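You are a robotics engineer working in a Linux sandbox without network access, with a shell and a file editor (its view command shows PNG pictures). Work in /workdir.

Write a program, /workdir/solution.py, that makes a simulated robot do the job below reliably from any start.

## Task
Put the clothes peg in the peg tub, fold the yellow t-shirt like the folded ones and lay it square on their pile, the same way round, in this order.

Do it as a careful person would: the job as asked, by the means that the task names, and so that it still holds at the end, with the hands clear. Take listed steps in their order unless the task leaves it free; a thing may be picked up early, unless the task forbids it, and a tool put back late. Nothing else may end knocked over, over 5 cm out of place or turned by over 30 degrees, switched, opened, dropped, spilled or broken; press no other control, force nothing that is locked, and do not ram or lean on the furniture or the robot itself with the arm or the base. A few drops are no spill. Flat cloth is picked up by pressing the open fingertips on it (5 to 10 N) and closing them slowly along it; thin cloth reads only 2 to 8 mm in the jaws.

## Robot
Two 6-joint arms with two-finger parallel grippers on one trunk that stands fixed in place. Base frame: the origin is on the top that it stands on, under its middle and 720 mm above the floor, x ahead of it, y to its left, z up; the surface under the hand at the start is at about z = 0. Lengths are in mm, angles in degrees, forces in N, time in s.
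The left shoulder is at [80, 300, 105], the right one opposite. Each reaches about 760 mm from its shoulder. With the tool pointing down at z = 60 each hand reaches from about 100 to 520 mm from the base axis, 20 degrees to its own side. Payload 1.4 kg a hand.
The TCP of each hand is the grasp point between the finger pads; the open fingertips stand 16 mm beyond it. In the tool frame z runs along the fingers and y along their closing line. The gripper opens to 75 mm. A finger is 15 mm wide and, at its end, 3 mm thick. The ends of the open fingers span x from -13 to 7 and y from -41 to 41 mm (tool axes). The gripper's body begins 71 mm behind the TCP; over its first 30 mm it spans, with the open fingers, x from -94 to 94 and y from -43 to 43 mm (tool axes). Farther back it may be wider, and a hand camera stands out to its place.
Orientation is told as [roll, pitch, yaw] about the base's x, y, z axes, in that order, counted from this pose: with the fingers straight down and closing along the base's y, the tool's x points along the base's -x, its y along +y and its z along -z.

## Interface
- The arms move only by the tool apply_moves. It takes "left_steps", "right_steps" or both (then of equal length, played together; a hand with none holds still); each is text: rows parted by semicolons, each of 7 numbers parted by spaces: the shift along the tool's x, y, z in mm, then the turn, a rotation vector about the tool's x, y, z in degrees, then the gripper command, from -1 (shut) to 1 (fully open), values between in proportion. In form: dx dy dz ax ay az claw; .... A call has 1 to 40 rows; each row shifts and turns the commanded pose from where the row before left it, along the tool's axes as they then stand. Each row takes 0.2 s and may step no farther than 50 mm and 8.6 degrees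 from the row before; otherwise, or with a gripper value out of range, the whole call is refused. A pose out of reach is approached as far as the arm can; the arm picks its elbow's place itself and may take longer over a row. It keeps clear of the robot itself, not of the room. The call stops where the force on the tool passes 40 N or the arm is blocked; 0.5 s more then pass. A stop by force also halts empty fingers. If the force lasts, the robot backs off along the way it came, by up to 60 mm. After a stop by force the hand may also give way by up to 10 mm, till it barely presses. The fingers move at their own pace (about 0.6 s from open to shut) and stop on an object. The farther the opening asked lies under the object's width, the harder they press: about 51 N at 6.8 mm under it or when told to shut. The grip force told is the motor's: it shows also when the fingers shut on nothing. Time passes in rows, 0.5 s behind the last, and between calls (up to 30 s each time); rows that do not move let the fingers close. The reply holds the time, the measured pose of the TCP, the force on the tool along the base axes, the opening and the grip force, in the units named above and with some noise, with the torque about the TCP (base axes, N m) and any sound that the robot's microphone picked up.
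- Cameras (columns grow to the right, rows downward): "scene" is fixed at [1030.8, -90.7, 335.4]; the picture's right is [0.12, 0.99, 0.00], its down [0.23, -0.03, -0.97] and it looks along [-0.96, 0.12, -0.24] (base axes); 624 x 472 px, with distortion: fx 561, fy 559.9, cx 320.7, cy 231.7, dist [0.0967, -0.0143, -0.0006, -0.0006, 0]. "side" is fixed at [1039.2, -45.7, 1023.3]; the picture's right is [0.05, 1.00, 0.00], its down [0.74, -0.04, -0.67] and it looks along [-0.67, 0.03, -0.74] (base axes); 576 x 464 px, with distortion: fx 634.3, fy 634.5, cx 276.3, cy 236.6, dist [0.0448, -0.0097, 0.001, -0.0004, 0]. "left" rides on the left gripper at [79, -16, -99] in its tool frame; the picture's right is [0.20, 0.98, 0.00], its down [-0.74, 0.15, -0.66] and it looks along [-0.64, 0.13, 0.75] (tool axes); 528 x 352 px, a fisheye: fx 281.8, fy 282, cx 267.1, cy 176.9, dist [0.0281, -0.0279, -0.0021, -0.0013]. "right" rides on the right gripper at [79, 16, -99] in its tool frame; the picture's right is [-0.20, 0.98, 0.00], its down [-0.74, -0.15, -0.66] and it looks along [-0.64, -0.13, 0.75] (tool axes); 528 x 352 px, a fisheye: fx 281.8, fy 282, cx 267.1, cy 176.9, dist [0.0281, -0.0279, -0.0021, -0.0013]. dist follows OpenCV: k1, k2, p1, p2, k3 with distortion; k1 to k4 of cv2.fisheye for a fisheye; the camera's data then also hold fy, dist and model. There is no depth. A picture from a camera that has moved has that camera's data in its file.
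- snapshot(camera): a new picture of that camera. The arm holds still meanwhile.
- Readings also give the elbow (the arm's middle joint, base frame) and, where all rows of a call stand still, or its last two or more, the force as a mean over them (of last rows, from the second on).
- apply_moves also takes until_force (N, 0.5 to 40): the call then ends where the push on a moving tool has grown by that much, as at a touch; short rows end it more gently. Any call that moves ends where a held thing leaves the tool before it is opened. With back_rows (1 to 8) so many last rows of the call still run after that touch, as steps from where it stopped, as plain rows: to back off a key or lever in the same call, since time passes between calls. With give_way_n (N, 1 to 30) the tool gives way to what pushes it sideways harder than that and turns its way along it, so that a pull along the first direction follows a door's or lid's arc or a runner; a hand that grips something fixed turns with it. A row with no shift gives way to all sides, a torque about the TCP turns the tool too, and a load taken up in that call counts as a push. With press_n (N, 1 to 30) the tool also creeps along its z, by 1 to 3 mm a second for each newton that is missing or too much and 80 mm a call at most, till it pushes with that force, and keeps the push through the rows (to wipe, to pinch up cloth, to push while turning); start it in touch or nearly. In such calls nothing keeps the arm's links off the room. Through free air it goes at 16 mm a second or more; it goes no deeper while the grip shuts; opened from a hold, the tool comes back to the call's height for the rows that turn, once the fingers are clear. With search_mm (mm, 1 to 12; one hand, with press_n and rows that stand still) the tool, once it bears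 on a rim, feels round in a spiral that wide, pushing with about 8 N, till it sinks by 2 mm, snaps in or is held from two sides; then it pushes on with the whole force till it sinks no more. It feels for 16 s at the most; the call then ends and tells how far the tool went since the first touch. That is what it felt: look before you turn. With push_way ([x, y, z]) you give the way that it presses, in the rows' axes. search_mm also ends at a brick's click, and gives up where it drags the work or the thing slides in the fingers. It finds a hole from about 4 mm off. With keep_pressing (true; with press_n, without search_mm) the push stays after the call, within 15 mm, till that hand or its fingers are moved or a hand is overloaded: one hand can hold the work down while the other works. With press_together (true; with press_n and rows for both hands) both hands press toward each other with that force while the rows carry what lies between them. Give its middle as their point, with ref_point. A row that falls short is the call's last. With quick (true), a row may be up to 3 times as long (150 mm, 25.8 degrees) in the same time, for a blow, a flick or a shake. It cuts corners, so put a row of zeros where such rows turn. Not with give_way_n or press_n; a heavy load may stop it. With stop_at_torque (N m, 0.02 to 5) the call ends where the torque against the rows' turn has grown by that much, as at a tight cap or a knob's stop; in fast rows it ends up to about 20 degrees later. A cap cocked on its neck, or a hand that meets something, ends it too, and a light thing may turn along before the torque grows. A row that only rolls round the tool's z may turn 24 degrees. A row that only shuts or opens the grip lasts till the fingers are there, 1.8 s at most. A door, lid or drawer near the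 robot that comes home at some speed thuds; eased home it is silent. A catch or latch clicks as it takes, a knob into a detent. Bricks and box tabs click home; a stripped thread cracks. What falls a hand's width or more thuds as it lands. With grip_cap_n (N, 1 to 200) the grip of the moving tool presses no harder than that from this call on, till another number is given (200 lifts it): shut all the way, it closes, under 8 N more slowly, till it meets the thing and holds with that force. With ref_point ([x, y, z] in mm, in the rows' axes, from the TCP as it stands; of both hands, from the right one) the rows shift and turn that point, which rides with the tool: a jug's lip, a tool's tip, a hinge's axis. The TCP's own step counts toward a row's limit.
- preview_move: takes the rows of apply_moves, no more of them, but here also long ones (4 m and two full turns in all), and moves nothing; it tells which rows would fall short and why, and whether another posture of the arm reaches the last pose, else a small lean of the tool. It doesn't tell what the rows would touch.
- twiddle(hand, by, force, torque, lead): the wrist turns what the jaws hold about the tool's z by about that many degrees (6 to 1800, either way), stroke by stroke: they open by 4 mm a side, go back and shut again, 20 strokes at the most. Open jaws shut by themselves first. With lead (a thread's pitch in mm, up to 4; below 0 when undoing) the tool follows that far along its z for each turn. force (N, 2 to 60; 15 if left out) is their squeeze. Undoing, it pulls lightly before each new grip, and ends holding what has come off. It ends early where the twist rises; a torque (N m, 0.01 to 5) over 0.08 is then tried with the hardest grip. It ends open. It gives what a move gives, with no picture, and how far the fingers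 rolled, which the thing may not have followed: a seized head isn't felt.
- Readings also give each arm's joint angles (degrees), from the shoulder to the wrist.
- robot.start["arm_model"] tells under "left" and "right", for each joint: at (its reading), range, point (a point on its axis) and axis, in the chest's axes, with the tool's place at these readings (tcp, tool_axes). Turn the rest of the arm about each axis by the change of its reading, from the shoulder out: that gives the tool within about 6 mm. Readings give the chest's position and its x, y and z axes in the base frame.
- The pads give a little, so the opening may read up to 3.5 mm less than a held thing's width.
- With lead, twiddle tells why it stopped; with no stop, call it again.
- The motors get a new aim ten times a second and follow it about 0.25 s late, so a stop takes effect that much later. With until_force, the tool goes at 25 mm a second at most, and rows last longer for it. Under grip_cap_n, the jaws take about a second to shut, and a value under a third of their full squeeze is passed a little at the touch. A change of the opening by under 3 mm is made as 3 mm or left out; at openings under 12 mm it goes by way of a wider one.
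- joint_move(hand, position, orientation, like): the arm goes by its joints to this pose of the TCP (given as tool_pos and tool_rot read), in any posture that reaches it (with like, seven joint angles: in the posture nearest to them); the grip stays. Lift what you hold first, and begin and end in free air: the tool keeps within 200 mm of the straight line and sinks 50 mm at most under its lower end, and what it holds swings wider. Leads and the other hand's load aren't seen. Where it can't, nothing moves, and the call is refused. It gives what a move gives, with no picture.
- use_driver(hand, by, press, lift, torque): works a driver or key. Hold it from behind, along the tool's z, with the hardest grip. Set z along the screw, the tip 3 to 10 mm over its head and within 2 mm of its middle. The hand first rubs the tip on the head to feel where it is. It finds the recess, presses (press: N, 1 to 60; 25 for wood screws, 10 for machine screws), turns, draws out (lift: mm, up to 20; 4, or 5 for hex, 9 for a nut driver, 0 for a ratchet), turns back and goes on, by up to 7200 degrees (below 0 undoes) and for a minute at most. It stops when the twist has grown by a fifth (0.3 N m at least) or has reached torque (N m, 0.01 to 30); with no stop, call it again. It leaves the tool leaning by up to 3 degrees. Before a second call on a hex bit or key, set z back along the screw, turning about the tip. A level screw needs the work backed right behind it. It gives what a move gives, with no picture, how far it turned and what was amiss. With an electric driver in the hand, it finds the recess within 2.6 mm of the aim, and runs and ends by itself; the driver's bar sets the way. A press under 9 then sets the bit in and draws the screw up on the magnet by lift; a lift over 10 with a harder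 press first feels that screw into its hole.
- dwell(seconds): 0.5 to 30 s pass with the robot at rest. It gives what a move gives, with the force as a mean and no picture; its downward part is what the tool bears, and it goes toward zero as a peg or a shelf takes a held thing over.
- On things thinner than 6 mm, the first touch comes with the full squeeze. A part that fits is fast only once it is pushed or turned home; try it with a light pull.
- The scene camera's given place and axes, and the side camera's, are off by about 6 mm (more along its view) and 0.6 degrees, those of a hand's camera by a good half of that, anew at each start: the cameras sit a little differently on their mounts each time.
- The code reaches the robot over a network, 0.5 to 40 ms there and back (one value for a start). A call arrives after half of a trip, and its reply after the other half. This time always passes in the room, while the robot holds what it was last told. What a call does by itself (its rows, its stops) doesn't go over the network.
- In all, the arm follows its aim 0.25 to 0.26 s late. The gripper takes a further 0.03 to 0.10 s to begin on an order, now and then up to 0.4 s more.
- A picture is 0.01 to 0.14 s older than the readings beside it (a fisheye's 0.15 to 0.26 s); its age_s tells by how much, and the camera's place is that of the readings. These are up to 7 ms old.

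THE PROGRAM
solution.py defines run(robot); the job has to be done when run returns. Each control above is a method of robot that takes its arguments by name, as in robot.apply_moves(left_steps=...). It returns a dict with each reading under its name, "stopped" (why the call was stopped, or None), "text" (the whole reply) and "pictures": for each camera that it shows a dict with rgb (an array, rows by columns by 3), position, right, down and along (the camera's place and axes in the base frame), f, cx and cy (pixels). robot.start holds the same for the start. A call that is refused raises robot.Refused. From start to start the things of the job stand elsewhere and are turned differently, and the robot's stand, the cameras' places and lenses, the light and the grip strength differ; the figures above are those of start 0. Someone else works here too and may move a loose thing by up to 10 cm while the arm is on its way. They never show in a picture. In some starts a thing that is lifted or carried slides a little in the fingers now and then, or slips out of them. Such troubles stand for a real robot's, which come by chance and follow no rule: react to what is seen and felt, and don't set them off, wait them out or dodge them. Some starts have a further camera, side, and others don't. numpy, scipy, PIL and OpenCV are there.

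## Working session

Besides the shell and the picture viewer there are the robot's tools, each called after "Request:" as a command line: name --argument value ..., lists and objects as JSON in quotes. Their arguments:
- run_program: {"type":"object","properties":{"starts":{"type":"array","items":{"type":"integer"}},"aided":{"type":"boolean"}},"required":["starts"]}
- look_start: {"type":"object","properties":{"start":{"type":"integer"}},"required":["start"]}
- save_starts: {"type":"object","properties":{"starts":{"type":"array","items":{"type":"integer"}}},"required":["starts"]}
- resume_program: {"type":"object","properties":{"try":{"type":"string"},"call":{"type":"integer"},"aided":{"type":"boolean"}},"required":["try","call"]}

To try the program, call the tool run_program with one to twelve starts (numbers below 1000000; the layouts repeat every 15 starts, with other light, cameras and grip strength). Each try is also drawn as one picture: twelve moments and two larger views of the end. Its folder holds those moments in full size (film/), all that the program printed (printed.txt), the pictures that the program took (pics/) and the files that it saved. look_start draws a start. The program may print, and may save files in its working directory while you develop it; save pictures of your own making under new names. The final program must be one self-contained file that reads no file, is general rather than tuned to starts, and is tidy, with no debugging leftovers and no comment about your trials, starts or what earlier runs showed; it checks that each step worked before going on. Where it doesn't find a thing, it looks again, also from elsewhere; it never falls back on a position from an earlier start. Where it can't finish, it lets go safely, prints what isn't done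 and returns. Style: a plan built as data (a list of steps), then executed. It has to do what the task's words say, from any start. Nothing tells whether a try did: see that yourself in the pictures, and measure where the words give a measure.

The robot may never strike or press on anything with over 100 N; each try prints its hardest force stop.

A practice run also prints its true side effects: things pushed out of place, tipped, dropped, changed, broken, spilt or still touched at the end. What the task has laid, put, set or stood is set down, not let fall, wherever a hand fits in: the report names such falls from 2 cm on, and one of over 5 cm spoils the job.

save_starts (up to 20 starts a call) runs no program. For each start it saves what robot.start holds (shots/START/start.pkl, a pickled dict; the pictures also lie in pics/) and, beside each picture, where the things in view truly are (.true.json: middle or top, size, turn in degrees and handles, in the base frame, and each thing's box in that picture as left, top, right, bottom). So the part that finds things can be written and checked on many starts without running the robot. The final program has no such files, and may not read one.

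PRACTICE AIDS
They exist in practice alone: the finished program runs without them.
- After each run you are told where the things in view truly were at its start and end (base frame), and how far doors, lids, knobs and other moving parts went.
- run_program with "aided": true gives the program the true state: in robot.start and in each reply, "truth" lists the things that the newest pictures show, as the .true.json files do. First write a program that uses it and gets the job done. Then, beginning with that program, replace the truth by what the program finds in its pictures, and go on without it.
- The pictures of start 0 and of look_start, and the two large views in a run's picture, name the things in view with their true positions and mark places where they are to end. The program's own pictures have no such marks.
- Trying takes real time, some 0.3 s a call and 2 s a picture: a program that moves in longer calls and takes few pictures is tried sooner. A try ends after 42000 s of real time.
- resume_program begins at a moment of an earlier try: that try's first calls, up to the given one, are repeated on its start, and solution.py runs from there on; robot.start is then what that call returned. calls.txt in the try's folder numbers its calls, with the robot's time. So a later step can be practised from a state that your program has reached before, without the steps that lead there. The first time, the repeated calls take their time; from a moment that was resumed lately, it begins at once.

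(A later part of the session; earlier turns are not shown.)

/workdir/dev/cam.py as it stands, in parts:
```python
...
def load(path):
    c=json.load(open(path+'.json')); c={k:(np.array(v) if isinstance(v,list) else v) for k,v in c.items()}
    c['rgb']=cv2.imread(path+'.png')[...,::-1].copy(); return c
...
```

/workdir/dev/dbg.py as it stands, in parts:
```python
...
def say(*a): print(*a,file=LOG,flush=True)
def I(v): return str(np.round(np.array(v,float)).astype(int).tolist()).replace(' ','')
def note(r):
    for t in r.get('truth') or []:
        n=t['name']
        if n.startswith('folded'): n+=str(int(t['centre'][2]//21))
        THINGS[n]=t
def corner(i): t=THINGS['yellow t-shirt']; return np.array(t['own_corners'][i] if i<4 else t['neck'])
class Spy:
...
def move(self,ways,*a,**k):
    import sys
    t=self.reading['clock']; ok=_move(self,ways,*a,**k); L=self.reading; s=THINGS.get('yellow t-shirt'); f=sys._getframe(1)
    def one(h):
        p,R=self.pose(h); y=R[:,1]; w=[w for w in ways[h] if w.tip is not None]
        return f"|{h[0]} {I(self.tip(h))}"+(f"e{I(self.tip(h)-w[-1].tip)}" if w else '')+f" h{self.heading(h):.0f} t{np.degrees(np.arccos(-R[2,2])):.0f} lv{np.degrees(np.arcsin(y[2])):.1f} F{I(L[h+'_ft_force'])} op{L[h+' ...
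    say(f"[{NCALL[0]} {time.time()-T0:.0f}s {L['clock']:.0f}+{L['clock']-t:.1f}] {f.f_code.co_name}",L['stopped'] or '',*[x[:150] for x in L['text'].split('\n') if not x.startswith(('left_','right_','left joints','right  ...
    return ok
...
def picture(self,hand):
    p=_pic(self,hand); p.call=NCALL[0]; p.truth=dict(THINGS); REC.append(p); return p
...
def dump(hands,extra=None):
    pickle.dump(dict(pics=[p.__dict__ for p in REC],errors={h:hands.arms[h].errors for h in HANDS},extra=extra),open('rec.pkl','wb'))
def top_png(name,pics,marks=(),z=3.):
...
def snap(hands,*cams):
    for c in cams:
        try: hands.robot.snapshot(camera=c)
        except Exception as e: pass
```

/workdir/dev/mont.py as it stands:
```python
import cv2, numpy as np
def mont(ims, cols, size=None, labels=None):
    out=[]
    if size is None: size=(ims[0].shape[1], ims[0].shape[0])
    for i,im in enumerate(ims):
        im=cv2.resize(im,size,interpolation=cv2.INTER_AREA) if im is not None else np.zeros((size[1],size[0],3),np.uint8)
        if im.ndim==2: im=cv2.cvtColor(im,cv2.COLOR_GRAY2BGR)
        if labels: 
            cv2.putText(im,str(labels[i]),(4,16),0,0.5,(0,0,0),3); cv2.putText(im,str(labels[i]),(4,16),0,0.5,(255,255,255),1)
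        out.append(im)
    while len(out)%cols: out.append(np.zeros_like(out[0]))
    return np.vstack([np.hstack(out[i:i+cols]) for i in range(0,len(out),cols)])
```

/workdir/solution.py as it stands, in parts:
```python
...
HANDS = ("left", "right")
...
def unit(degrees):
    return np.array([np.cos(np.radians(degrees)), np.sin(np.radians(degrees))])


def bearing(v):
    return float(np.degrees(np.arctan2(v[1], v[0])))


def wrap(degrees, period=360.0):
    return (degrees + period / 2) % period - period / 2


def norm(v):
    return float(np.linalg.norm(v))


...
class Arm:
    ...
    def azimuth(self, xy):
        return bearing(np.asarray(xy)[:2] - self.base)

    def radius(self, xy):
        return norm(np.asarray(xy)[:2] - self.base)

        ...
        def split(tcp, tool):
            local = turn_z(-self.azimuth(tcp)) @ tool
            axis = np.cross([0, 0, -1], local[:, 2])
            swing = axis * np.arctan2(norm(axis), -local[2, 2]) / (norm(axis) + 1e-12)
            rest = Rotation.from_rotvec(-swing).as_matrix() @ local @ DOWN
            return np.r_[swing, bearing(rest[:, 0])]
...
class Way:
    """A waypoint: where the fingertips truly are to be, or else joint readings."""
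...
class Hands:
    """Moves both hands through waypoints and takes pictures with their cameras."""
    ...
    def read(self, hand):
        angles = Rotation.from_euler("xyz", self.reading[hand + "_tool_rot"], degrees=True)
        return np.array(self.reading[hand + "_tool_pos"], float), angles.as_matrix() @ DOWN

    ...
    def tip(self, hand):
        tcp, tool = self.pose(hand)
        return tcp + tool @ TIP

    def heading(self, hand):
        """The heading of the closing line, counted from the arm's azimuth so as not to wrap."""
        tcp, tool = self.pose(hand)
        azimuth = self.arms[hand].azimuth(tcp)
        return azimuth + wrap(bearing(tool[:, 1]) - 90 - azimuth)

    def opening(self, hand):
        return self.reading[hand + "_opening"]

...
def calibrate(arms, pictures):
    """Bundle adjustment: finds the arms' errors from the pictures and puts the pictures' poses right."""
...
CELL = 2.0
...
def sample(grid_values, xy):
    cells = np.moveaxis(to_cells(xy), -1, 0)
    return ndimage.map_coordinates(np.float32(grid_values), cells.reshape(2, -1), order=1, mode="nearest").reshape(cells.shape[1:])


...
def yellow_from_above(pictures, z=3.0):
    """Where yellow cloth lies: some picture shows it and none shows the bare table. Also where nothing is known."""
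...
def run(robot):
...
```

View /workdir/start0/pics/000_side.png

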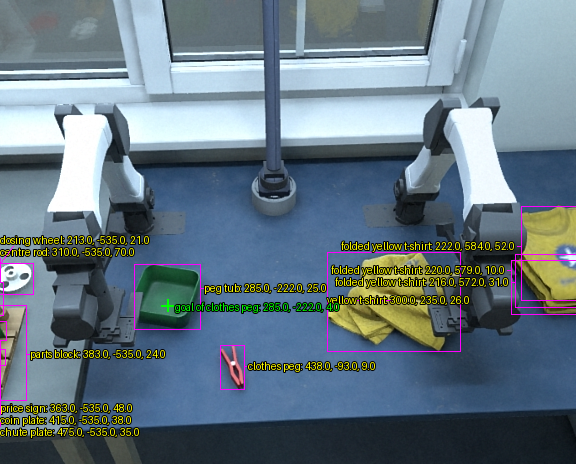

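```bash
cd /workdir; cat dev/pv.py; ls runs/014_start15 runs/014_start15/pics | head -60; python3 - <<'E'
import json
t=json.load(open('shots/0/pics/000_side.true.json')) if __import__('os').path.exists('shots/0/pics/000_side.true.json') else None
print(json.dumps(t)[:3000])
E
cat dev/lib3.py | head -120
```

```text
import sys,glob,os; sys.path.insert(0,'/workdir/dev')
from mont import *
# usage: pv.py run cols w patterns...
fs=[]
for run in sorted(glob.glob(f'/workdir/runs/{sys.argv[1]}*')):
    g=[]
    for p in sys.argv[4:]: g+=sorted(glob.glob(f'{run}/{p}'))
    fs+=[f for f in g if f.endswith(('.png','.jpg')) and ('/000_' not in f or '000' in ' '.join(sys.argv[4:]))]
ims=[cv2.imread(f) for f in fs]; w=int(sys.argv[3]); 
h=int(max(i.shape[0]*w/i.shape[1] for i in ims))
out=[]
for i in ims:
    j=cv2.resize(i,(w,int(i.shape[0]*w/i.shape[1])),interpolation=cv2.INTER_AREA if w<i.shape[1] else cv2.INTER_CUBIC); o=np.zeros((h,w,3),np.uint8); o[:j.shape[0]]=j; out.append(o)
cv2.imwrite('/workdir/view/a.png',mont(out,int(sys.argv[2]),(w,h),[f.split('/')[3].split('start')[1]+':'+os.path.basename(f)[:-4] for f in fs]))
runs/014_start15:
calls.txt
film
film.png
log.txt
pics
printed.txt
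rec.pkl
solution.py
top_025_start.png

runs/014_start15/pics:
000_left.json
000_left.png
000_right.json
000_right.png
000_scene.json
000_scene.png
000_side.json
000_side.png
003_left.json
003_left.png
004_right.json
004_right.png
007_left.json
007_left.png
008_right.json
008_right.png
010_left.json
010_left.png
011_right.json
011_right.png
013_left.json
013_left.png
014_right.json
014_right.png
017_left.json
017_left.png
018_right.json
018_right.png
020_left.json
020_left.png
021_right.json
021_right.png
023_left.json
023_left.png
024_right.json
024_right.png
027_left.json
027_left.png
028_right.json
028_right.png
{"time_s": 0.0, "things": [{"name": "clothes peg", "centre": [438.0, -93.0, 9.0], "size": [82.0, 27.0, 17.0], "yaw": 17.0, "tilt": 0, "foot_top_z": [0.0, 17.0], "box": [220, 345, 244, 389]}, {"name": "tub", "top": [285.0, -222.0, 4.0], "size": [101.0, 101.0], "yaw": 76.0}, {"name": "yellow t-shirt", "centre": [300.0, 235.0, 26.0], "corners": [[192.0, 183.0, 3.0], [336.0, 90.0, 8.0], [418.0, 287.0, 5.0], [273.0, 366.0, 30.0]], "top_z": 80.0, "own_corners": [[351.0, 266.0, 6.0], [332.0, 216.0, 2.0], [285.0, 267.0, 1.0], [324.0, 91.0, 7.0]], "lies_open": 0.21, "neck": [266.0, 191.0, 2.0], "box": [327, 252, 460, 351]}, {"name": "peg tub", "centre": [285.0, -222.0, 25.0], "size": [115.0, 115.0, 50.0], "yaw": 76.0, "tilt": 0, "foot_top_z": [0.0, 50.0], "box": [134, 264, 200, 329]}, {"name": "price sign", "centre": [363.0, -535.0, 48.0], "size": [50.0, 3.0, 62.0], "yaw": 90.0, "tilt": 0, "foot_top_z": [17.0, 79.0], "box": [-27, 321, 6, 340]}, {"name": "coin plate", "centre": [415.0, -535.0, 38.0], "size": [65.0, 17.0, 42.0], "yaw": 90.0, "tilt": 1, "foot_top_z": [17.0, 59.0], "box": [-27, 349, 5, 365]}, {"name": "parts block", "centre": [383.0, -535.0, 24.0], "size":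 [80.0, 190.0, 27.0], "yaw": 90.0, "tilt": 0, "foot_top_z": [10.0, 37.0], "box": [-28, 305, 26, 400]}, {"name": "centre rod", "centre": [310.0, -535.0, 70.0], "size": [16.0, 14.0, 105.0], "yaw": 90.0, "tilt": 0, "foot_top_z": [17.0, 122.0], "box": [-19, 282, 3, 315]}, {"name": "chute plate", "centre": [475.0, -535.0, 35.0], "size": [65.0, 26.0, 38.0], "yaw": 90.0, "tilt": 3, "foot_top_z": [16.0, 55.0], "box": [-28, 378, -3, 398]}, {"name": "dosing wheel", "centre": [213.0, -535.0, 21.0], "size": [72.0, 72.0, 22.0], "yaw": 90.0, "tilt": 0, "foot_top_z": [10.0, 32.0], "box": [-6, 263, 33, 294]}, {"name": "folded yellow t-shirt", "centre": [216.0, 572.0, 31.0], "size": [215.0, 244.0, 21.0], "yaw": 102.0, "tilt": 0, "foot_top_z": [19.0, 43.0], "box": [515, 254, 579, 307]}, {"name": "folded yellow t-shirt", "centre": [222.0, 584.0, 52.0], "size": [215.0, 244.0, 21.0], "yaw": 101.0, "tilt": 0, "foot_top_z": [41.0, 62.0], "box": [521, 206, 579, 300]}, {"name": "folded yellow t-shirt", "centre": [220.0, 579.0, 10.0], "size": [215.0, 244.0, 21.0], "yaw": 99.0, "tilt": 0, "foot_top_z": [-2.0, 22.0], "box": [511, 260, 579, 314]}, {"name": "coin box", "centre": [392.0, -661.0, 51.0], "size": [65.0, 33.0, 81.0], "yaw": 105.0, "tilt": 0, "foot_top_z": [10.0, 91.0]}, {"name": "domed lid", "centre": [248.0, -665.0, 24.0], "size": [88.0, 88.0, 27.0], "yaw": 90.0, "tilt": 0, "foot_top_z": [10.0, 37.0]}]}
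PARK={'left':[-45,-20,70,70,90,0],'right':[-45,-20,70,70,90,0]}
LOOK=[[16,-12,72,82,60,92],[42,-8,72,82,80,100]]
def near_heading(h,p,hd,period=180,pref=None):
    a=azim(h,p) if pref is None else pref
    return a+(hd-a+period/2)%period-period/2
def tipway(b,h,xy,hd,z=0):
    t=max(b.mintilt(h,(xy[0],xy[1],z+70),hd),b.mintilt(h,(xy[0],xy[1],z+15),hd)); R=orient(hd,t)
    return np.array([xy[0],xy[1],z])-R@[0,0,16]+[0,0,7*np.sin(np.radians(t))],t
def pinch(b,grabs,op=36,force=6,z=0):
    up={};down={};close={}
    for h,(xy,hd) in grabs.items():
        p,t=tipway(b,h,xy,hd,z); r=np.linalg.norm(np.array(xy[:2])-BASE[h]); k=np.interp(r,[180,420,560],[1.1,.55,.35])
        up[h]=[W(p+[0,0,110],hd,t,G(op)),W(p+[0,0,45],hd,t)]
        down[h]=[W(p+[0,0,8],hd,t),W(p-[0,0,force/k],hd,t)]
        close[h]=[W(g=G(op*f)) for f in (.6,.25,0)]
    b.go('over',**up)
    b.go('down',**down,sync=False,speed=25)
    b.go('close',**close,sync=False)
def look(b,h='left',n=1):
    for q in LOOK[:n]:
        b.go('look',**{h:[W(q=q)]},tail=2); b.snap(h)
def peg_and_tub(b,ypark=-300):
    h='right'; P=b.things['clothes peg']; T=b.things['peg tub']
    p=np.array(P['centre']); hd=near_heading(h,p,P['yaw'])
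    b.go('peg',right=[W((*p[:2],130),hd,0,G(55)),W((*p[:2],60),hd)],left=[W(q=PARK['left'])]*2)
    b.go('peg',right=[W((*p[:2],19),hd)],speed=25)
    b.go('grip',right=[W(g=-1)],grip_cap_n=15)
    t=np.array(T['centre']); hd2=near_heading(h,t,T['yaw'],90)
    b.go('carry',right=[W((*p[:2],100),hd),W((*t[:2],100),hd2)])
    b.go('lower',right=[W((*t[:2],26),hd2)],speed=25)
    b.go('open',right=[W(g=G(45)),W((*t[:2],100),hd2)])
    if t[1]>ypark+20:
        d=Rz(hd2)@[0,56,0]; g=t+d; goal=np.array([np.clip(t[0],240,380),ypark,0])+d
        b.go('tub',right=[W((*g[:2],100),hd2,0,G(30)),W((*g[:2],45),hd2)])
        b.go('grip',right=[W(g=-1)],grip_cap_n=25)
        b.go('move',right=[W((*g[:2],52),hd2),W((*goal[:2],52),hd2),W((*goal[:2],44),hd2)],speed=25)
        b.go('open',right=[W(g=G(30)),W((*goal[:2],120),hd2)],grip_cap_n=200)
def inward(a,b_,d):
    v=(b_-a)[:2]; return a[:2]+v/np.linalg.norm(v)*d
def ang(v): return np.degrees(np.arctan2(v[1],v[0]))
```

```bash
cd /workdir; head -40 runs/014_start15/calls.txt | cut -c1-150; head -40 runs/014_start15/log.txt | cut -c1-260; cat runs/014_start15/printed.txt | head; head -5 runs/012_start14/calls.txt | cut -c1-150; head -3 runs/010_start18/calls.txt | cut -c1-200
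```

```text
1 1.2 s apply_moves
2 3.5 s apply_moves
3 3.6 s snapshot
4 3.6 s snapshot
5 5.2 s apply_moves
6 5.2 s snapshot
7 5.2 s snapshot
8 6.8 s apply_moves
9 6.8 s snapshot
10 6.8 s snapshot
11 8.5 s apply_moves
12 8.5 s snapshot
13 8.6 s snapshot
14 11.7 s apply_moves
15 11.7 s snapshot
16 11.8 s snapshot
17 13.7 s apply_moves
18 13.8 s snapshot
19 13.8 s snapshot
20 15.9 s apply_moves
21 16.0 s snapshot
22 16.0 s snapshot
23 17.6 s apply_moves
24 17.6 s snapshot
25 17.6 s snapshot
26 30.4 s apply_moves
27 31.5 s apply_moves
28 32.4 s apply_moves
29 33.4 s apply_moves
30 34.3 s apply_moves
31 35.3 s apply_moves
32 36.2 s apply_moves
33 37.1 s apply_moves
34 38.1 s apply_moves
35 39.0 s apply_moves
36 40.0 s apply_moves
37 42.3 s apply_moves
38 45.8 s apply_moves
39 47.0 s apply_moves
40 47.9 s apply_moves
[1 1s 1+1.2] survey  |l [404,294,225]e[2,-2,-2] h-0 t20 lv-0.5 F[-5,1,-6] op75.0/0 |r [398,-294,231]e[-1,2,-3] h-0 t20 lv0.4 F[6,0,4] op75.0/0 T [[351,266,6],[332,216,2],[285,267,1],[324,91,7]] [266,191,2]
[2 3s 4+2.3] survey  |l [507,197,578] h125 t91 lv75.6 F[1,0,1] op75.0/0 |r [511,-204,575] h-125 t91 lv-75.7 F[2,1,2] op75.0/0 T [[351,266,6],[332,216,2],[285,267,1],[324,91,7]] [266,191,2]
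[5 6s 5+1.7] survey  |l [543,177,344] h-132 t42 lv38.9 F[-1,0,-1] op75.0/0 |r [543,-180,339] h132 t42 lv-38.3 F[0,0,0] op75.0/0 T [[351,266,6],[332,216,2],[285,267,1],[324,91,7]] [266,191,2]
[8 9s 7+1.6] survey  |l [412,262,183] h-105 t12 lv8.2 F[3,-1,2] op75.0/0 |r [412,-263,182] h105 t12 lv-8.8 F[2,1,1] op75.0/0 T [[351,266,6],[332,216,2],[285,267,1],[324,91,7]] [266,191,2]
[11 12s 8+1.7] survey  |l [306,224,258] h-160 t57 lv1.1 F[3,-2,2] op75.0/0 |r [307,-222,258] h161 t57 lv-1.5 F[0,4,3] op75.0/0 T [[351,266,6],[332,216,2],[285,267,1],[324,91,7]] [266,191,2]
[14 16s 12+3.2] survey  |l [270,150,463] h106 t75 lv-72.2 F[0,0,-5] op75.0/0 |r [270,-147,463] h-107 t75 lv72.3 F[-2,2,0] op75.0/0 T [[351,266,6],[332,216,2],[285,267,1],[324,91,7]] [266,191,2]
[17 20s 14+2.0] survey  |l [240,619,359] h173 t43 lv-34.7 F[0,-1,-2] op75.0/0 |r [238,-611,371] h-172 t42 lv35.1 F[2,-2,1] op75.0/0 T [[351,266,6],[332,216,2],[285,267,1],[324,91,7]] [266,191,2]
[20 24s 16+2.2] survey  |l [491,179,190] h98 t41 lv-0.8 F[-1,0,1] op75.0/0 |r [482,-178,188] h-98 t41 lv0.5 F[1,1,1] op75.0/0 T [[351,266,6],[332,216,2],[285,267,1],[324,91,7]] [266,191,2]
[23 26s 18+1.7] survey  |l [340,192,337] h97 t62 lv-35.0 F[0,0,1] op75.0/0 |r [349,-191,332] h-97 t62 lv35.0 F[1,0,0] op75.0/0 T [[351,266,6],[332,216,2],[285,267,1],[324,91,7]] [266,191,2]
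(np.float64(0.9254486884491486), np.int64(106), array([ 44.,  16., 159., 108., 151., 139., 212., 162., 153., 196.,  23.,
        11., 108., 107., 199., 223.])) 10.989344358444214
left [-0.61, 0.49, 0.0, 0.36, 0.04, 0.01, 0.06, 0.01, 0.14, 0.29, 0.19, 1.2, -2.29, -0.09, -0.81, -4.52, -0.94, 5.34, -0.12, -0.11, 0.01]
right [1.09, 0.08, 0.23, -2.23, -0.5, 2.46, 0.07, 0.02, 0.32, 0.48, -0.19, -1.2, -0.05, 0.18, -0.36, -6.47, -3.62, 3.11, -0.16, 0.24, 0.04]
[26 49s 30+12.8] run  |l [128,60,152]e[-2,0,2] h-60 t0 lv-0.3 F[2,-6,5] op36.1/0 T [[351,266,6],[332,216,2],[285,267,1],[324,91,7]] [266,191,2]
[27 50s 32+1.1] run  |l [128,57,32]e[-2,-3,2] h-60 t1 lv-0.3 F[0,-1,3] op36.1/0 T [[351,266,6],[332,216,2],[285,267,1],[324,91,7]] [266,191,2]
[28 51s 32+0.9] run  |l [127,60,8]e[-3,0,-1] h-60 t0 lv-0.0 F[0,-1,2] op36.1/0 T [[351,266,6],[332,216,2],[285,267,1],[324,91,7]] [266,191,2]
[29 52s 33+1.0] run  |l [129,59,6]e[-1,-1,0] h-60 t0 lv-0.0 F[0,-1,1] op36.1/0 T [[351,266,6],[332,216,2],[285,267,1],[324,91,7]] [266,191,2]
[30 53s 34+0.9] run  |l [129,61,3]e[-1,1,0] h-60 t0 lv-0.0 F[-1,1,1] op36.1/0 T [[351,266,6],[332,216,2],[285,267,1],[324,91,7]] [266,191,2]
[31 54s 35+1.0] run  |l [130,61,0]e[0,1,0] h-60 t0 lv-0.0 F[0,0,2] op36.1/0 T [[351,266,6],[332,216,2],[285,267,1],[324,91,7]] [266,191,2]
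[32 55s 36+0.9] run  |l [130,61,0]e[0,1,3] h-60 t0 lv-0.0 F[0,-1,4] op36.1/0 T [[351,266,6],[332,216,2],[285,267,1],[324,91,7]] [266,191,2]
[33 56s 37+0.9] run  |l [130,61,0]e[0,1,6] h-60 t0 lv-0.1 F[-1,-1,6] op36.1/0 T [[351,266,6],[332,216,2],[285,267,1],[324,91,7]] [266,191,2]
[34 57s 38+1.0] run  |l [130,61,0]e[0,1,9] h-60 t0 lv-0.2 F[-1,-2,8] op36.1/0 T [[351,266,6],[332,216,2],[285,267,1],[324,91,7]] [266,191,2]
[35 57s 39+0.9] run  |l [130,61,0]e[0,1,12] h-60 t0 lv-0.2 F[0,-2,10] op36.1/0 T [[351,266,6],[332,216,2],[285,267,1],[324,91,7]] [266,191,2]
[36 58s 40+1.0] run  |l [130,61,-1]e[0,1,14] h-60 t0 lv-0.2 F[0,-3,12] op36.1/0 T [[351,266,6],[332,216,2],[285,267,1],[324,91,7]] [266,191,2]
[37 60s 42+2.3] run  |l [345,197,338]e[215,137,188] h98 t62 lv-34.7 F[1,0,2] op75.0/0 T [[351,266,6],[332,216,2],[285,267,1],[324,91,7]] [266,191,2]
[38 63s 46+3.5] run  |l [471,401,151]e[1,1,1] h1 t12 lv2.5 F[-11,-3,-6] op36.1/0 T [[351,266,6],[332,216,2],[285,267,1],[324,91,7]] [266,191,2]
[39 64s 47+1.2] run  |l [470,402,33]e[0,2,3] h-0 t0 lv-0.2 F[9,1,2] op36.1/0 T [[351,266,6],[332,216,2],[285,267,1],[324,91,7]] [266,191,2]
[40 65s 48+0.9] run  |l [471,402,8]e[1,2,-1] h-0 t0 lv-0.1 F[0,0,1] op36.1/0 T [[351,266,6],[332,216,2],[285,267,1],[324,91,7]] [266,191,2]
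[41 66s 49+1.0] run  |l [470,401,4]e[0,1,-2] h-0 t0 lv-0.1 F[1,0,0] op36.1/0 T [[351,266,6],[332,216,2],[285,267,1],[324,91,7]] [266,191,2]
[42 67s 50+0.9] run  |l [471,402,4]e[1,2,1] h-0 t0 lv-0.1 F[0,0,1] op36.1/0 T [[351,266,6],[332,216,2],[285,267,1],[324,91,7]] [266,191,2]
[43 68s 51+1.0] run  |l [471,401,1]e[1,1,1] h-0 t0 lv-0.1 F[0,-1,1] op36.1/0 T [[351,266,6],[332,216,2],[285,267,1],[324,91,7]] [266,191,2]
[44 68s 52+0.9] run  |l [471,400,-2]e[1,0,1] h-0 t0 lv-0.1 F[0,1,0] op36.1/0 T [[351,266,6],[332,216,2],[285,267,1],[324,91,7]] [266,191,2]
[45 69s 53+0.9] run  |l [471,400,-2]e[1,0,4] h-0 t0 lv0.0 F[2,1,3] op36.1/1 T [[351,266,6],[332,216,2],[285,267,1],[324,91,7]] [266,191,2]
[46 70s 54+1.0] run  |l [471,400,-2]e[1,0,7] h-0 t0 lv0.0 F[5,2,5] op36.1/0 T [[351,266,6],[332,216,2],[285,267,1],[324,91,7]] [266,191,2]
[47 71s 54+0.9] run  |l [471,400,-2]e[1,0,10] h-0 t0 lv0.0 F[8,3,8] op36.1/0 T [[351,266,6],[332,216,2],[285,267,1],[324,91,7]] [266,191,2]
[48 72s 56+1.0] run  |l [471,400,-2]e[1,0,13] h-0 t0 lv0.0 F[9,3,8] op36.1/0 T [[351,266,6],[332,216,2],[285,267,1],[324,91,7]] [266,191,2]
[49 74s 58+2.0] run  |l [343,198,338]e[-127,-202,188] h98 t62 lv-34.8 F[4,3,6] op75.0/0 T [[351,266,6],[332,216,2],[285,267,1],[324,91,7]] [266,191,2]
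[50 76s 61+3.2] run  |r [474,-50,157]e[4,0,7] h10 t22 lv4.9 F[0,0,1] op36.1/0 T [[351,266,6],[332,216,2],[285,267,1],[324,91,7]] [266,191,2]
[51 77s 62+1.1] run  |r [474,-51,34]e[4,-1,4] h10 t11 lv0.2 F[1,2,2] op36.1/0 T [[351,266,6],[332,216,2],[285,267,1],[324,91,7]] [266,191,2]
[52 78s 63+1.0] run  |r [470,-51,16]e[0,-1,7] h10 t10 lv-0.1 F[6,3,6] op36.1/0 T [[351,266,6],[332,216,2],[285,267,1],[324,91,7]] [266,191,2]
1 2.4 s apply_moves
2 3.5 s apply_moves
3 3.6 s preview_move
4 3.6 s preview_move
5 3.6 s preview_move
1 2.8 s apply_moves
2 3.9 s apply_moves
3 5.0 s apply_moves
```

```bash
cd /workdir; cat > dev/harness.py <<'E'

# ---- dev harness: steps with saved states
RESUME=None
def save_state(job,name):
    h=job.hands
    st=dict(start={k:v for k,v in h.robot.start.items() if k in('arm_model','chest position')},errors={k:a.errors for k,a in h.arms.items()},
            command=h.command,settled=h.settled,lag=h.lag,aperture=h.aperture,ncall=NCALL[0],things=dict(THINGS),
            attrs={k:v for k,v in job.__dict__.items() if k not in('hands','pics','pictures')})
    pickle.dump(st,open(f'state_{NCALL[0]:03d}_{name}.pkl','wb'))
def make_job(robot,cls):
    if RESUME is None: return cls(Spy(robot))
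    import base64,zlib
    st=pickle.loads(zlib.decompress(base64.b64decode(RESUME))); THINGS.update(st['things']); NCALL[0]=st['ncall']
    spy=Spy(robot,{**st['start'],**robot.start})
    if 'left_tool_pos' not in spy.start: spy.start.update(robot.dwell(seconds=0.5)); NCALL[0]+=1; note(spy.start)
    job=cls(spy); h=job.hands
    for k in HANDS: h.arms[k].errors=st['errors'][k]
    h.command,h.settled,h.lag,h.aperture=st['command'],st['settled'],st['lag'],st['aperture']; job.__dict__.update(st['attrs'])
    return job
def play(robot,cls,steps):
    job=make_job(robot,cls)
    try:
        for f in steps:
            say('==',f.__name__); f(job); save_state(job,f.__name__)
    except Exception:
        import traceback; say(traceback.format_exc())
    finally: dump(job.hands)
E
cat > dev/mk.py <<'E'
# usage: mk.py exp.py[,more.py] "step1 step2 ..." [run_dir_name step_name]
import sys,glob,base64,zlib
src=''.join(open(f).read() for f in sorted(glob.glob('/workdir/dev/src/*.py')))
src+=open('/workdir/dev/dbg.py').read()+open('/workdir/dev/harness.py').read()
for f in sys.argv[1].split(','): src+=open('/workdir/dev/'+f).read()
if len(sys.argv)>3:
    f=sorted(glob.glob(f'/workdir/runs/{sys.argv[3]}/state_*_{sys.argv[4]}.pkl'))[-1]
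    src+=f"\nRESUME={base64.b64encode(zlib.compress(open(f,'rb').read())).decode()!r}\n"
    print('resume',sys.argv[3],'call',int(f.split('state_')[1].split('_')[0]))
src+=f"\ndef run(robot): play(robot,XJob,[{','.join(sys.argv[2].split())}])\n"
open('/workdir/solution.py','w').write(src)
compile(src,'s','exec')
E
cat > dev/e11.py <<'E'
LOOK=[-15,-12,93,74,31,78]
PARK=[-45,-20,70,70,90,0]
CALIB=[[-4,13,39,36,34,-103],[20,28,30,80,94,-107],[17,10,79,83,99,-88],[60,-29,120,72,146,-109],[52,-36,84,59,124,110],[-77,0,59,84,67,95],[-4,30,65,81,49,96],LOOK]
FAST=dict(quick=True,speed=500)
class XJob:
    def __init__(s,robot): s.hands=Hands(robot)
def survey(job):
    hands=job.hands
    hands.move({h:[Way(hands.tip(h)+[0,0,130],hands.heading(h))] for h in HANDS})
    pics=[]
    for q in CALIB:
        hands.move({h:[Way(joints=q)] for h in HANDS},rest=2,**FAST)
        pics+=[hands.picture(h) for h in HANDS]
    say(calibrate(hands.arms,pics)); job.pics=pics[::-1][:4]; top_png('start',job.pics)
def near(hands,h,xy,hd,period=180,pref=0):
    a=hands.arms[h].azimuth(xy)+pref
    return a+wrap(hd-a,period)
def peg(job):
    hands=job.hands; h='right'; P=THINGS['clothes peg']; T=THINGS['peg tub']
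    p=np.array(P['centre'])[:2]; hd=near(hands,h,p,P['yaw'])
    hands.move({h:[Way((*p,140),hd,0,55)]},**FAST); hands.move({h:[Way((*p,40),hd)]})
    hands.move({h:[Way((*p,4),hd)]},fine=True,speed=120)
    hands.move({h:[Way(opening=0)]},grip_cap_n=15,touching=True)
    t=np.array(T['centre'])[:2]; hd2=near(hands,h,t,T['yaw'],90)
    hands.move({h:[Way((*p,90),hd),Way((*t,90),hd2)]})
    hands.move({h:[Way((*t,10),hd2)]},fine=True,speed=120)
    hands.move({h:[Way(opening=45),Way((*t,90),hd2)]})
    ypark=-305 if THINGS['yellow t-shirt']['centre'][1]>100 else -530
    if t[1]>ypark+20:
        d=56*unit(hd2+90); g=t+d; goal=np.array([np.clip(t[0],270,380),ypark])+d
        hands.move({h:[Way((*g,90),hd2,0,30)]}); hands.move({h:[Way((*g,28),hd2)]},fine=True)
        hands.move({h:[Way(opening=0)]},grip_cap_n=25,touching=True)
        hands.move({h:[Way((*g,38),hd2),Way((*goal,38),hd2),Way((*goal,27),hd2)]},speed=150,touching=True)
        hands.move({h:[Way(opening=30),Way((*goal,120),hd2)]},grip_cap_n=200)
    else: hands.move({h:[Way((*t,120),hd2)]},grip_cap_n=200)
    hands.move({h:[Way(joints=LOOK,opening=75)]},**FAST)
def pinch(job,grabs,opening=30,force=8,z=0,idle={}):
    hands=job.hands
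    W=lambda f:{h:f(h,np.array(xy[:2]),hd) for h,(xy,hd) in grabs.items()}
    hands.move(W(lambda h,xy,hd:[Way((*xy,z+110),hd,0,opening),Way((*xy,z+35),hd)]),**FAST)
    k=lambda h,xy:np.interp(hands.arms[h].radius(xy),[180,420,540],[1.1,.55,.33])
    hands.move(W(lambda h,xy,hd:[Way((*xy,z+12),hd)]),fine=True)
    hands.move(W(lambda h,xy,hd:[Way((*xy,z+2-force/k(h,xy)),hd,rows=2)]),fine=True,touching=True)
    hands.move(W(lambda h,xy,hd:[Way(opening=11,rows=3),Way(opening=0)]),touching=True)
    say('pinched',{h:hands.opening(h) for h in grabs})
def depth_map(pics):
    y,u=yellow_from_above(pics); return ndimage.distance_transform_edt(y)*CELL
def spot(depth,tip,hd,opening=30,margin=6):
    c=np.array(tip[:2])+np.stack(np.meshgrid(np.arange(-70,71,2),np.arange(-70,71,2)),-1).reshape(-1,2)
    ok=np.min([sample(depth,c+a*unit(hd)+b*unit(hd+90)) for a in(-6,6) for b in(-opening/2-2,opening/2+2)],0)>=margin
    c=c[ok]; return c[np.argmin(np.linalg.norm(c-tip[:2],axis=1))]
def look(job,name,hs=HANDS):
    hands=job.hands; hands.move({h:[Way(joints=LOOK,opening=75)] for h in hs},rest=2,**FAST)
    job.pics=[hands.picture(h) for h in hs]; top_png(name,job.pics); snap(hands,'side')
def first(job):
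    hands=job.hands; d=depth_map(job.pics); tip=corner(3); h='left'
    hd=near(hands,h,tip,bearing(np.array(THINGS['yellow t-shirt']['centre'])-tip)); xy=spot(d,tip,hd); say('spot',I(xy),I(tip),hd)
    hands.move({'right':[Way(joints=PARK)]},**FAST)
    pinch(job,{h:(xy,hd)})
    hands.move({h:[Way((*xy,120),hd)]})
def hang(job):
    hands=job.hands; h='left'
    hands.move({h:[Way((330,0,350),None,40),Way((330,-110,570),None,90)]},speed=400,quick=True); snap(hands,'side','scene')
def band(job):
    hands=job.hands; h='left'
    hands.move({h:[Way((330,-60,470),None,70),Way((340,120,300),None,30),Way((350,330,130),None,0)]},speed=300,quick=True); snap(hands,'side','scene')
    look(job,'band',['right'])
def second(job):
    hands=job.hands; d=depth_map(job.pics); tip=corner(1); h='right'
    hd=near(hands,h,tip,bearing(hands.tip('left')-tip)); xy=spot(d,tip,hd); say('spot',I(xy),I(tip),hd)
    pinch(job,{h:(xy,hd)})
    job.span=490
def diagonal(job):
    hands=job.hands; y=40; s=job.span/2-12
    hands.move({'left':[Way((340,y+s,200),None,0),Way((300,y+s,400),None,60)],'right':[Way((340,y-s,200),hands.heading('right'),0),Way((300,y-s,400),None,60)]},speed=300,quick=True); snap(hands,'side','scene')
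E
python3 dev/mk.py e11.py "survey peg first hang band second diagonal"
```

```text
(no output)
```

Request:
run_program --starts '[15,12]' --aided true

```text
start 15: the program ran to its end; ended at 75 s after 60 calls; force stops 0; side effects: st tee is still touched; picture: runs/015_start15/film.png
truly, at the start (base frame, mm): clothes peg middle [438.0, -93.0, 9.0], turned 17.0 degrees; tub top [285.0, -222.0, 4.0], turned 76.0 degrees; yellow t-shirt middle [300.0, 235.0, 26.0], its own corners (two of the hem, then the upper outer ends) [[351.0, 266.0, 6.0], [332.0, 216.0, 2.0], [285.0, 267.0, 1.0], [324.0, 91.0, 7.0]], the middle of its top edge [266.0, 191.0, 2.0], 21% lying open; peg tub middle [285.0, -222.0, 25.0], turned 76.0 degrees; price sign middle [363.0, -535.0, 48.0], turned 90.0 degrees; coin plate middle [415.0, -535.0, 38.0], turned 90.0 degrees; parts block middle [383.0, -535.0, 24.0], turned 90.0 degrees; centre rod middle [310.0, -535.0, 70.0], turned 90.0 degrees; chute plate middle [475.0, -535.0, 35.0], turned 90.0 degrees; dosing wheel middle [213.0, -535.0, 21.0], turned 90.0 degrees; folded yellow t-shirt middle [216.0, 572.0, 31.0], turned 102.0 degrees; folded yellow t-shirt middle [222.0, 584.0, 52.0], turned 101.0 degrees; folded yellow t-shirt middle [220.0, 579.0, 10.0], turned 99.0 degrees; coin box middle [392.0, -661.0, 51.0], turned 105.0 degrees; domed lid middle [248.0, -665.0, 24.0], turned 90.0 degrees
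truly, at the end (base frame, mm): clothes peg middle [279.0, -309.0, 13.0], turned -15.0 degrees; tub top [281.0, -303.0, 4.0], turned 75.0 degrees; yellow t-shirt middle [301.0, -24.0, 369.0], its own corners (two of the hem, then the upper outer ends) [[316.0, -111.0, 397.0], [305.0, -185.0, 345.0], [277.0, -202.0, 341.0], [317.0, 248.0, 421.0]], the middle of its top edge [361.0, 8.0, 336.0], 23% lying open; peg tub middle [281.0, -303.0, 25.0], turned 75.0 degrees
truly, parts that move: window handle turns from 0 (shut) to 90 (open) degrees: 0 at the start, 0 to 0 on the way, 0 at the end

start 12: the program ran to its end; ended at 76 s after 60 calls; force stops 0; side effects: st tee is still touched; picture: runs/015_start12/film.png
truly, at the start (base frame, mm): clothes peg middle [420.0, -144.0, 9.0], turned -140.0 degrees; tub top [239.0, -137.0, 4.0], turned 77.0 degrees; yellow t-shirt middle [257.0, 174.0, 26.0], its own corners (two of the hem, then the upper outer ends) [[303.0, 212.0, 6.0], [292.0, 160.0, 2.0], [238.0, 203.0, 1.0], [302.0, 35.0, 7.0]], the middle of its top edge [230.0, 126.0, 2.0], 20% lying open; peg tub middle [239.0, -137.0, 25.0], turned 77.0 degrees; price sign middle [363.0, -535.0, 48.0], turned 90.0 degrees; coin plate middle [415.0, -535.0, 38.0], turned 90.0 degrees; parts block middle [383.0, -535.0, 24.0], turned 90.0 degrees; centre rod middle [310.0, -535.0, 70.0], turned 90.0 degrees; chute plate middle [475.0, -535.0, 35.0], turned 90.0 degrees; dosing wheel middle [213.0, -535.0, 21.0], turned 90.0 degrees; folded yellow t-shirt middle [204.0, 546.0, 31.0], turned 112.0 degrees; folded yellow t-shirt middle [208.0, 552.0, 52.0], turned 111.0 degrees; folded yellow t-shirt middle [207.0, 551.0, 10.0], turned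 109.0 degrees; coin box middle [392.0, -661.0, 51.0], turned 105.0 degrees; domed lid middle [248.0, -665.0, 24.0], turned 90.0 degrees
truly, at the end (base frame, mm): clothes peg middle [264.0, -296.0, 13.0], turned -105.0 degrees; tub top [263.0, -304.0, 4.0], turned 75.0 degrees; yellow t-shirt middle [289.0, 72.0, 292.0], its own corners (two of the hem, then the upper outer ends) [[238.0, 251.0, 184.0], [267.0, 117.0, 86.0], [236.0, -96.0, 221.0], [324.0, 205.0, 432.0]], the middle of its top edge [305.0, -70.0, 387.0], 19% lying open; peg tub middle [263.0, -304.0, 25.0], turned 75.0 degrees
truly, parts that move: window handle turns from 0 (shut) to 90 (open) degrees: 0 at the start, 0 to 0 on the way, 0 at the end
```

```bash
cd /workdir; sed -n '/== first/,$p' runs/015_start15/log.txt | cut -c1-250;  sed -n '/== first/,$p' runs/015_start12/log.txt | cut -c1-250; python3 dev/pv.py 015 4 480 'pics/*side.png' 'pics/*scene.png'
```

```text
== first
spot [330,125] [324,91,7] -80.53767779197437
[39 56s 46+1.8] first  |r [261,-495,399] h-46 t61 lv2.9 F[2,1,3] op75.0/0 T [[351,266,6],[332,216,2],[285,267,1],[324,91,7]] [266,191,2]
[40 60s 49+2.2] pinch  |l [328,126,32]e[-2,1,-3] h-81 t0 lv-0.3 F[1,0,2] op30.5/0 T [[351,266,6],[332,216,2],[285,267,1],[324,91,7]] [266,191,2]
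[41 70s 49+0.7] pinch  |l [332,125,14]e[2,0,2] h-80 t0 lv0.2 F[1,0,2] op30.5/0 T [[351,266,6],[332,216,2],[285,267,1],[324,91,7]] [266,191,2]
[42 82s 50+1.0] pinch  |l [331,125,3]e[1,0,11] h-81 t0 lv0.2 F[0,1,9] op30.5/1 T [[351,266,6],[332,216,2],[285,267,1],[324,91,2]] [266,191,2]
[43 189s 57+7.1] pinch  |l [331,127,3] h-81 t1 lv0.6 F[0,-1,7] op3.1/19 T [[351,267,6],[332,216,2],[285,267,1],[329,92,2]] [266,191,2]
pinched {'left': 3.1}
[44 210s 58+1.1] first  |l [330,127,117]e[0,2,-3] h-81 t1 lv-0.4 F[-5,3,-4] op3.1/18 T [[354,255,8],[329,207,2],[287,263,1],[326,92,116]] [269,185,2]
== hang
[45 244s 60+1.9] hang  |l [331,-107,564]e[1,3,-6] h-56 t99 lv-0.1 F[-5,5,-11] op2.8/17 T [[325,-193,194],[347,1,36],[364,-213,71],[323,-119,588]] [384,-166,309]
== band
[48 296s 63+3.0] band  |l [348,325,133]e[-2,-5,3] h6 t0 lv0.1 F[-6,0,-4] op2.8/17 T [[326,-3,33],[349,-85,2],[335,-124,4],[380,313,130]] [407,129,2]
[51 332s 65+2.0] look  |r [344,-191,345] h-99 t63 lv35.9 F[1,-1,1] op75.0/0 T [[326,-3,33],[349,-85,2],[335,-124,4],[380,313,130]] [407,129,2]
== second
spot [323,-65] [349,-85,2] 90.09239674521785
[54 370s 68+2.6] pinch  |r [324,-60,40]e[1,5,5] h90 t1 lv-0.3 F[1,2,3] op30.2/0 T [[326,-3,33],[349,-85,2],[335,-124,4],[380,313,130]] [407,129,2]
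[55 379s 69+0.8] pinch  |r [324,-67,14]e[1,-2,2] h90 t0 lv-0.3 F[3,4,2] op30.2/0 T [[325,-4,26],[348,-86,1],[332,-132,3],[380,313,130]] [407,129,2]
[56 393s 70+1.0] pinch  |r [324,-67,5]e[1,-2,15] h90 t0 lv-0.5 F[2,4,11] op30.2/0 T [[325,-5,24],[348,-86,1],[334,-135,3],[380,313,130]] [407,128,2]
[57 441s 72+2.7] pinch  |r [328,-67,6] h90 t2 lv-1.8 F[-1,1,9] op3.9/51 T [[325,-4,23],[344,-86,1],[337,-133,8],[380,313,130]] [407,128,2]
pinched {'right': 3.9}
== diagonal
[58 481s 75+2.3] diagonal  |l [301,266,398]e[1,-7,-2] h-9 t60 lv-2.3 F[2,-4,4] op3.1/18 |r [294,-185,399]e[-6,8,-1] h27 t59 lv1.0 F[1,2,-3] op3.4/51 T [[315,-111,397],[305,-184,345],[277,-201,341],[317,248,421]] [358,8,332]
== first
spot [298,75] [302,35,7] -72.06110613747322
[39 58s 48+1.8] first  |r [269,-495,398] h-41 t62 lv-1.1 F[3,1,6] op75.0/0 T [[303,212,6],[292,160,2],[238,203,1],[302,35,7]] [230,126,2]
[40 63s 50+2.1] pinch  |l [300,74,36]e[2,-1,1] h-72 t0 lv0.2 F[1,-1,3] op30.0/0 T [[303,212,6],[292,160,2],[238,203,1],[302,35,7]] [230,126,2]
[41 71s 51+0.7] pinch  |l [298,77,13]e[0,2,1] h-72 t0 lv0.1 F[0,0,2] op30.0/0 T [[303,212,6],[292,160,2],[238,203,1],[302,37,9]] [230,126,2]
[42 84s 52+1.0] pinch  |l [299,76,1]e[1,1,10] h-72 t0 lv0.1 F[-3,2,7] op30.0/0 T [[303,212,6],[292,160,2],[238,203,1],[302,35,2]] [230,126,2]
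[43 123s 54+2.7] pinch  |l [298,76,1] h-72 t0 lv0.0 F[0,0,6] op2.7/57 T [[303,213,6],[292,160,2],[238,203,1],[305,35,4]] [230,126,2]
pinched {'left': 2.7}
[44 141s 56+1.1] first  |l [301,76,116]e[3,1,-4] h-72 t1 lv-0.2 F[-5,4,-4] op2.7/57 T [[309,197,6],[290,147,2],[241,197,1],[307,34,115]] [233,118,2]
== hang
[45 172s 58+2.0] hang  |l [325,-106,560]e[-5,4,-10] h-56 t99 lv0.2 F[-2,6,-12] op2.4/57 T [[363,-124,329],[364,-176,228],[255,-180,163],[319,-120,589]] [395,-192,321]
== band
[48 223s 60+2.7] band  |l [351,336,125]e[1,6,-5] h5 t1 lv-0.2 F[-1,0,2] op2.4/57 T [[309,207,6],[337,117,2],[226,32,1],[392,314,126]] [361,143,8]
[51 266s 62+2.0] look  |r [338,-182,343] h-94 t64 lv40.3 F[1,0,3] op75.0/0 T [[309,207,6],[337,117,2],[226,32,1],[392,314,126]] [361,143,8]
== second
spot [325,127] [337,117,2] 86.50118219852982
[54 319s 65+2.5] pinch  |r [325,129,30]e[0,2,-5] h86 t9 lv-4.4 F[6,10,1] op30.6/0 T [[309,207,6],[337,117,2],[226,32,1],[392,314,126]] [361,143,8]
[55 334s 66+0.7] pinch  |r [325,128,18]e[0,1,6] h86 t9 lv-4.0 F[-6,-10,-1] op30.6/0 T [[309,208,7],[337,118,2],[226,32,1],[392,314,126]] [361,145,8]
[56 354s 66+1.0] pinch  |r [324,129,4]e[-1,2,22] h86 t8 lv-3.9 F[-5,-10,4] op30.3/0 T [[309,208,6],[337,119,1],[226,32,1],[392,314,126]] [362,146,8]
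[57 455s 73+6.8] pinch  |r [325,130,4] h86 t8 lv-4.2 F[1,2,8] op2.1/12 T [[314,210,6],[344,120,1],[228,32,1],[392,314,126]] [371,150,2]
pinched {'right': 2.1}
== diagonal
[58 491s 76+2.7] diagonal  |l [304,231,407]e[4,-42,7] h-15 t62 lv-7.6 F[0,-13,-7] op2.7/57 |r [296,-149,410]e[-4,44,10] h34 t62 lv5.8 F[-1,13,-4] op3.6/19 T [[242,250,183],[265,112,88],[234,-95,222],[324,205,432]] [305,-70,387]
```

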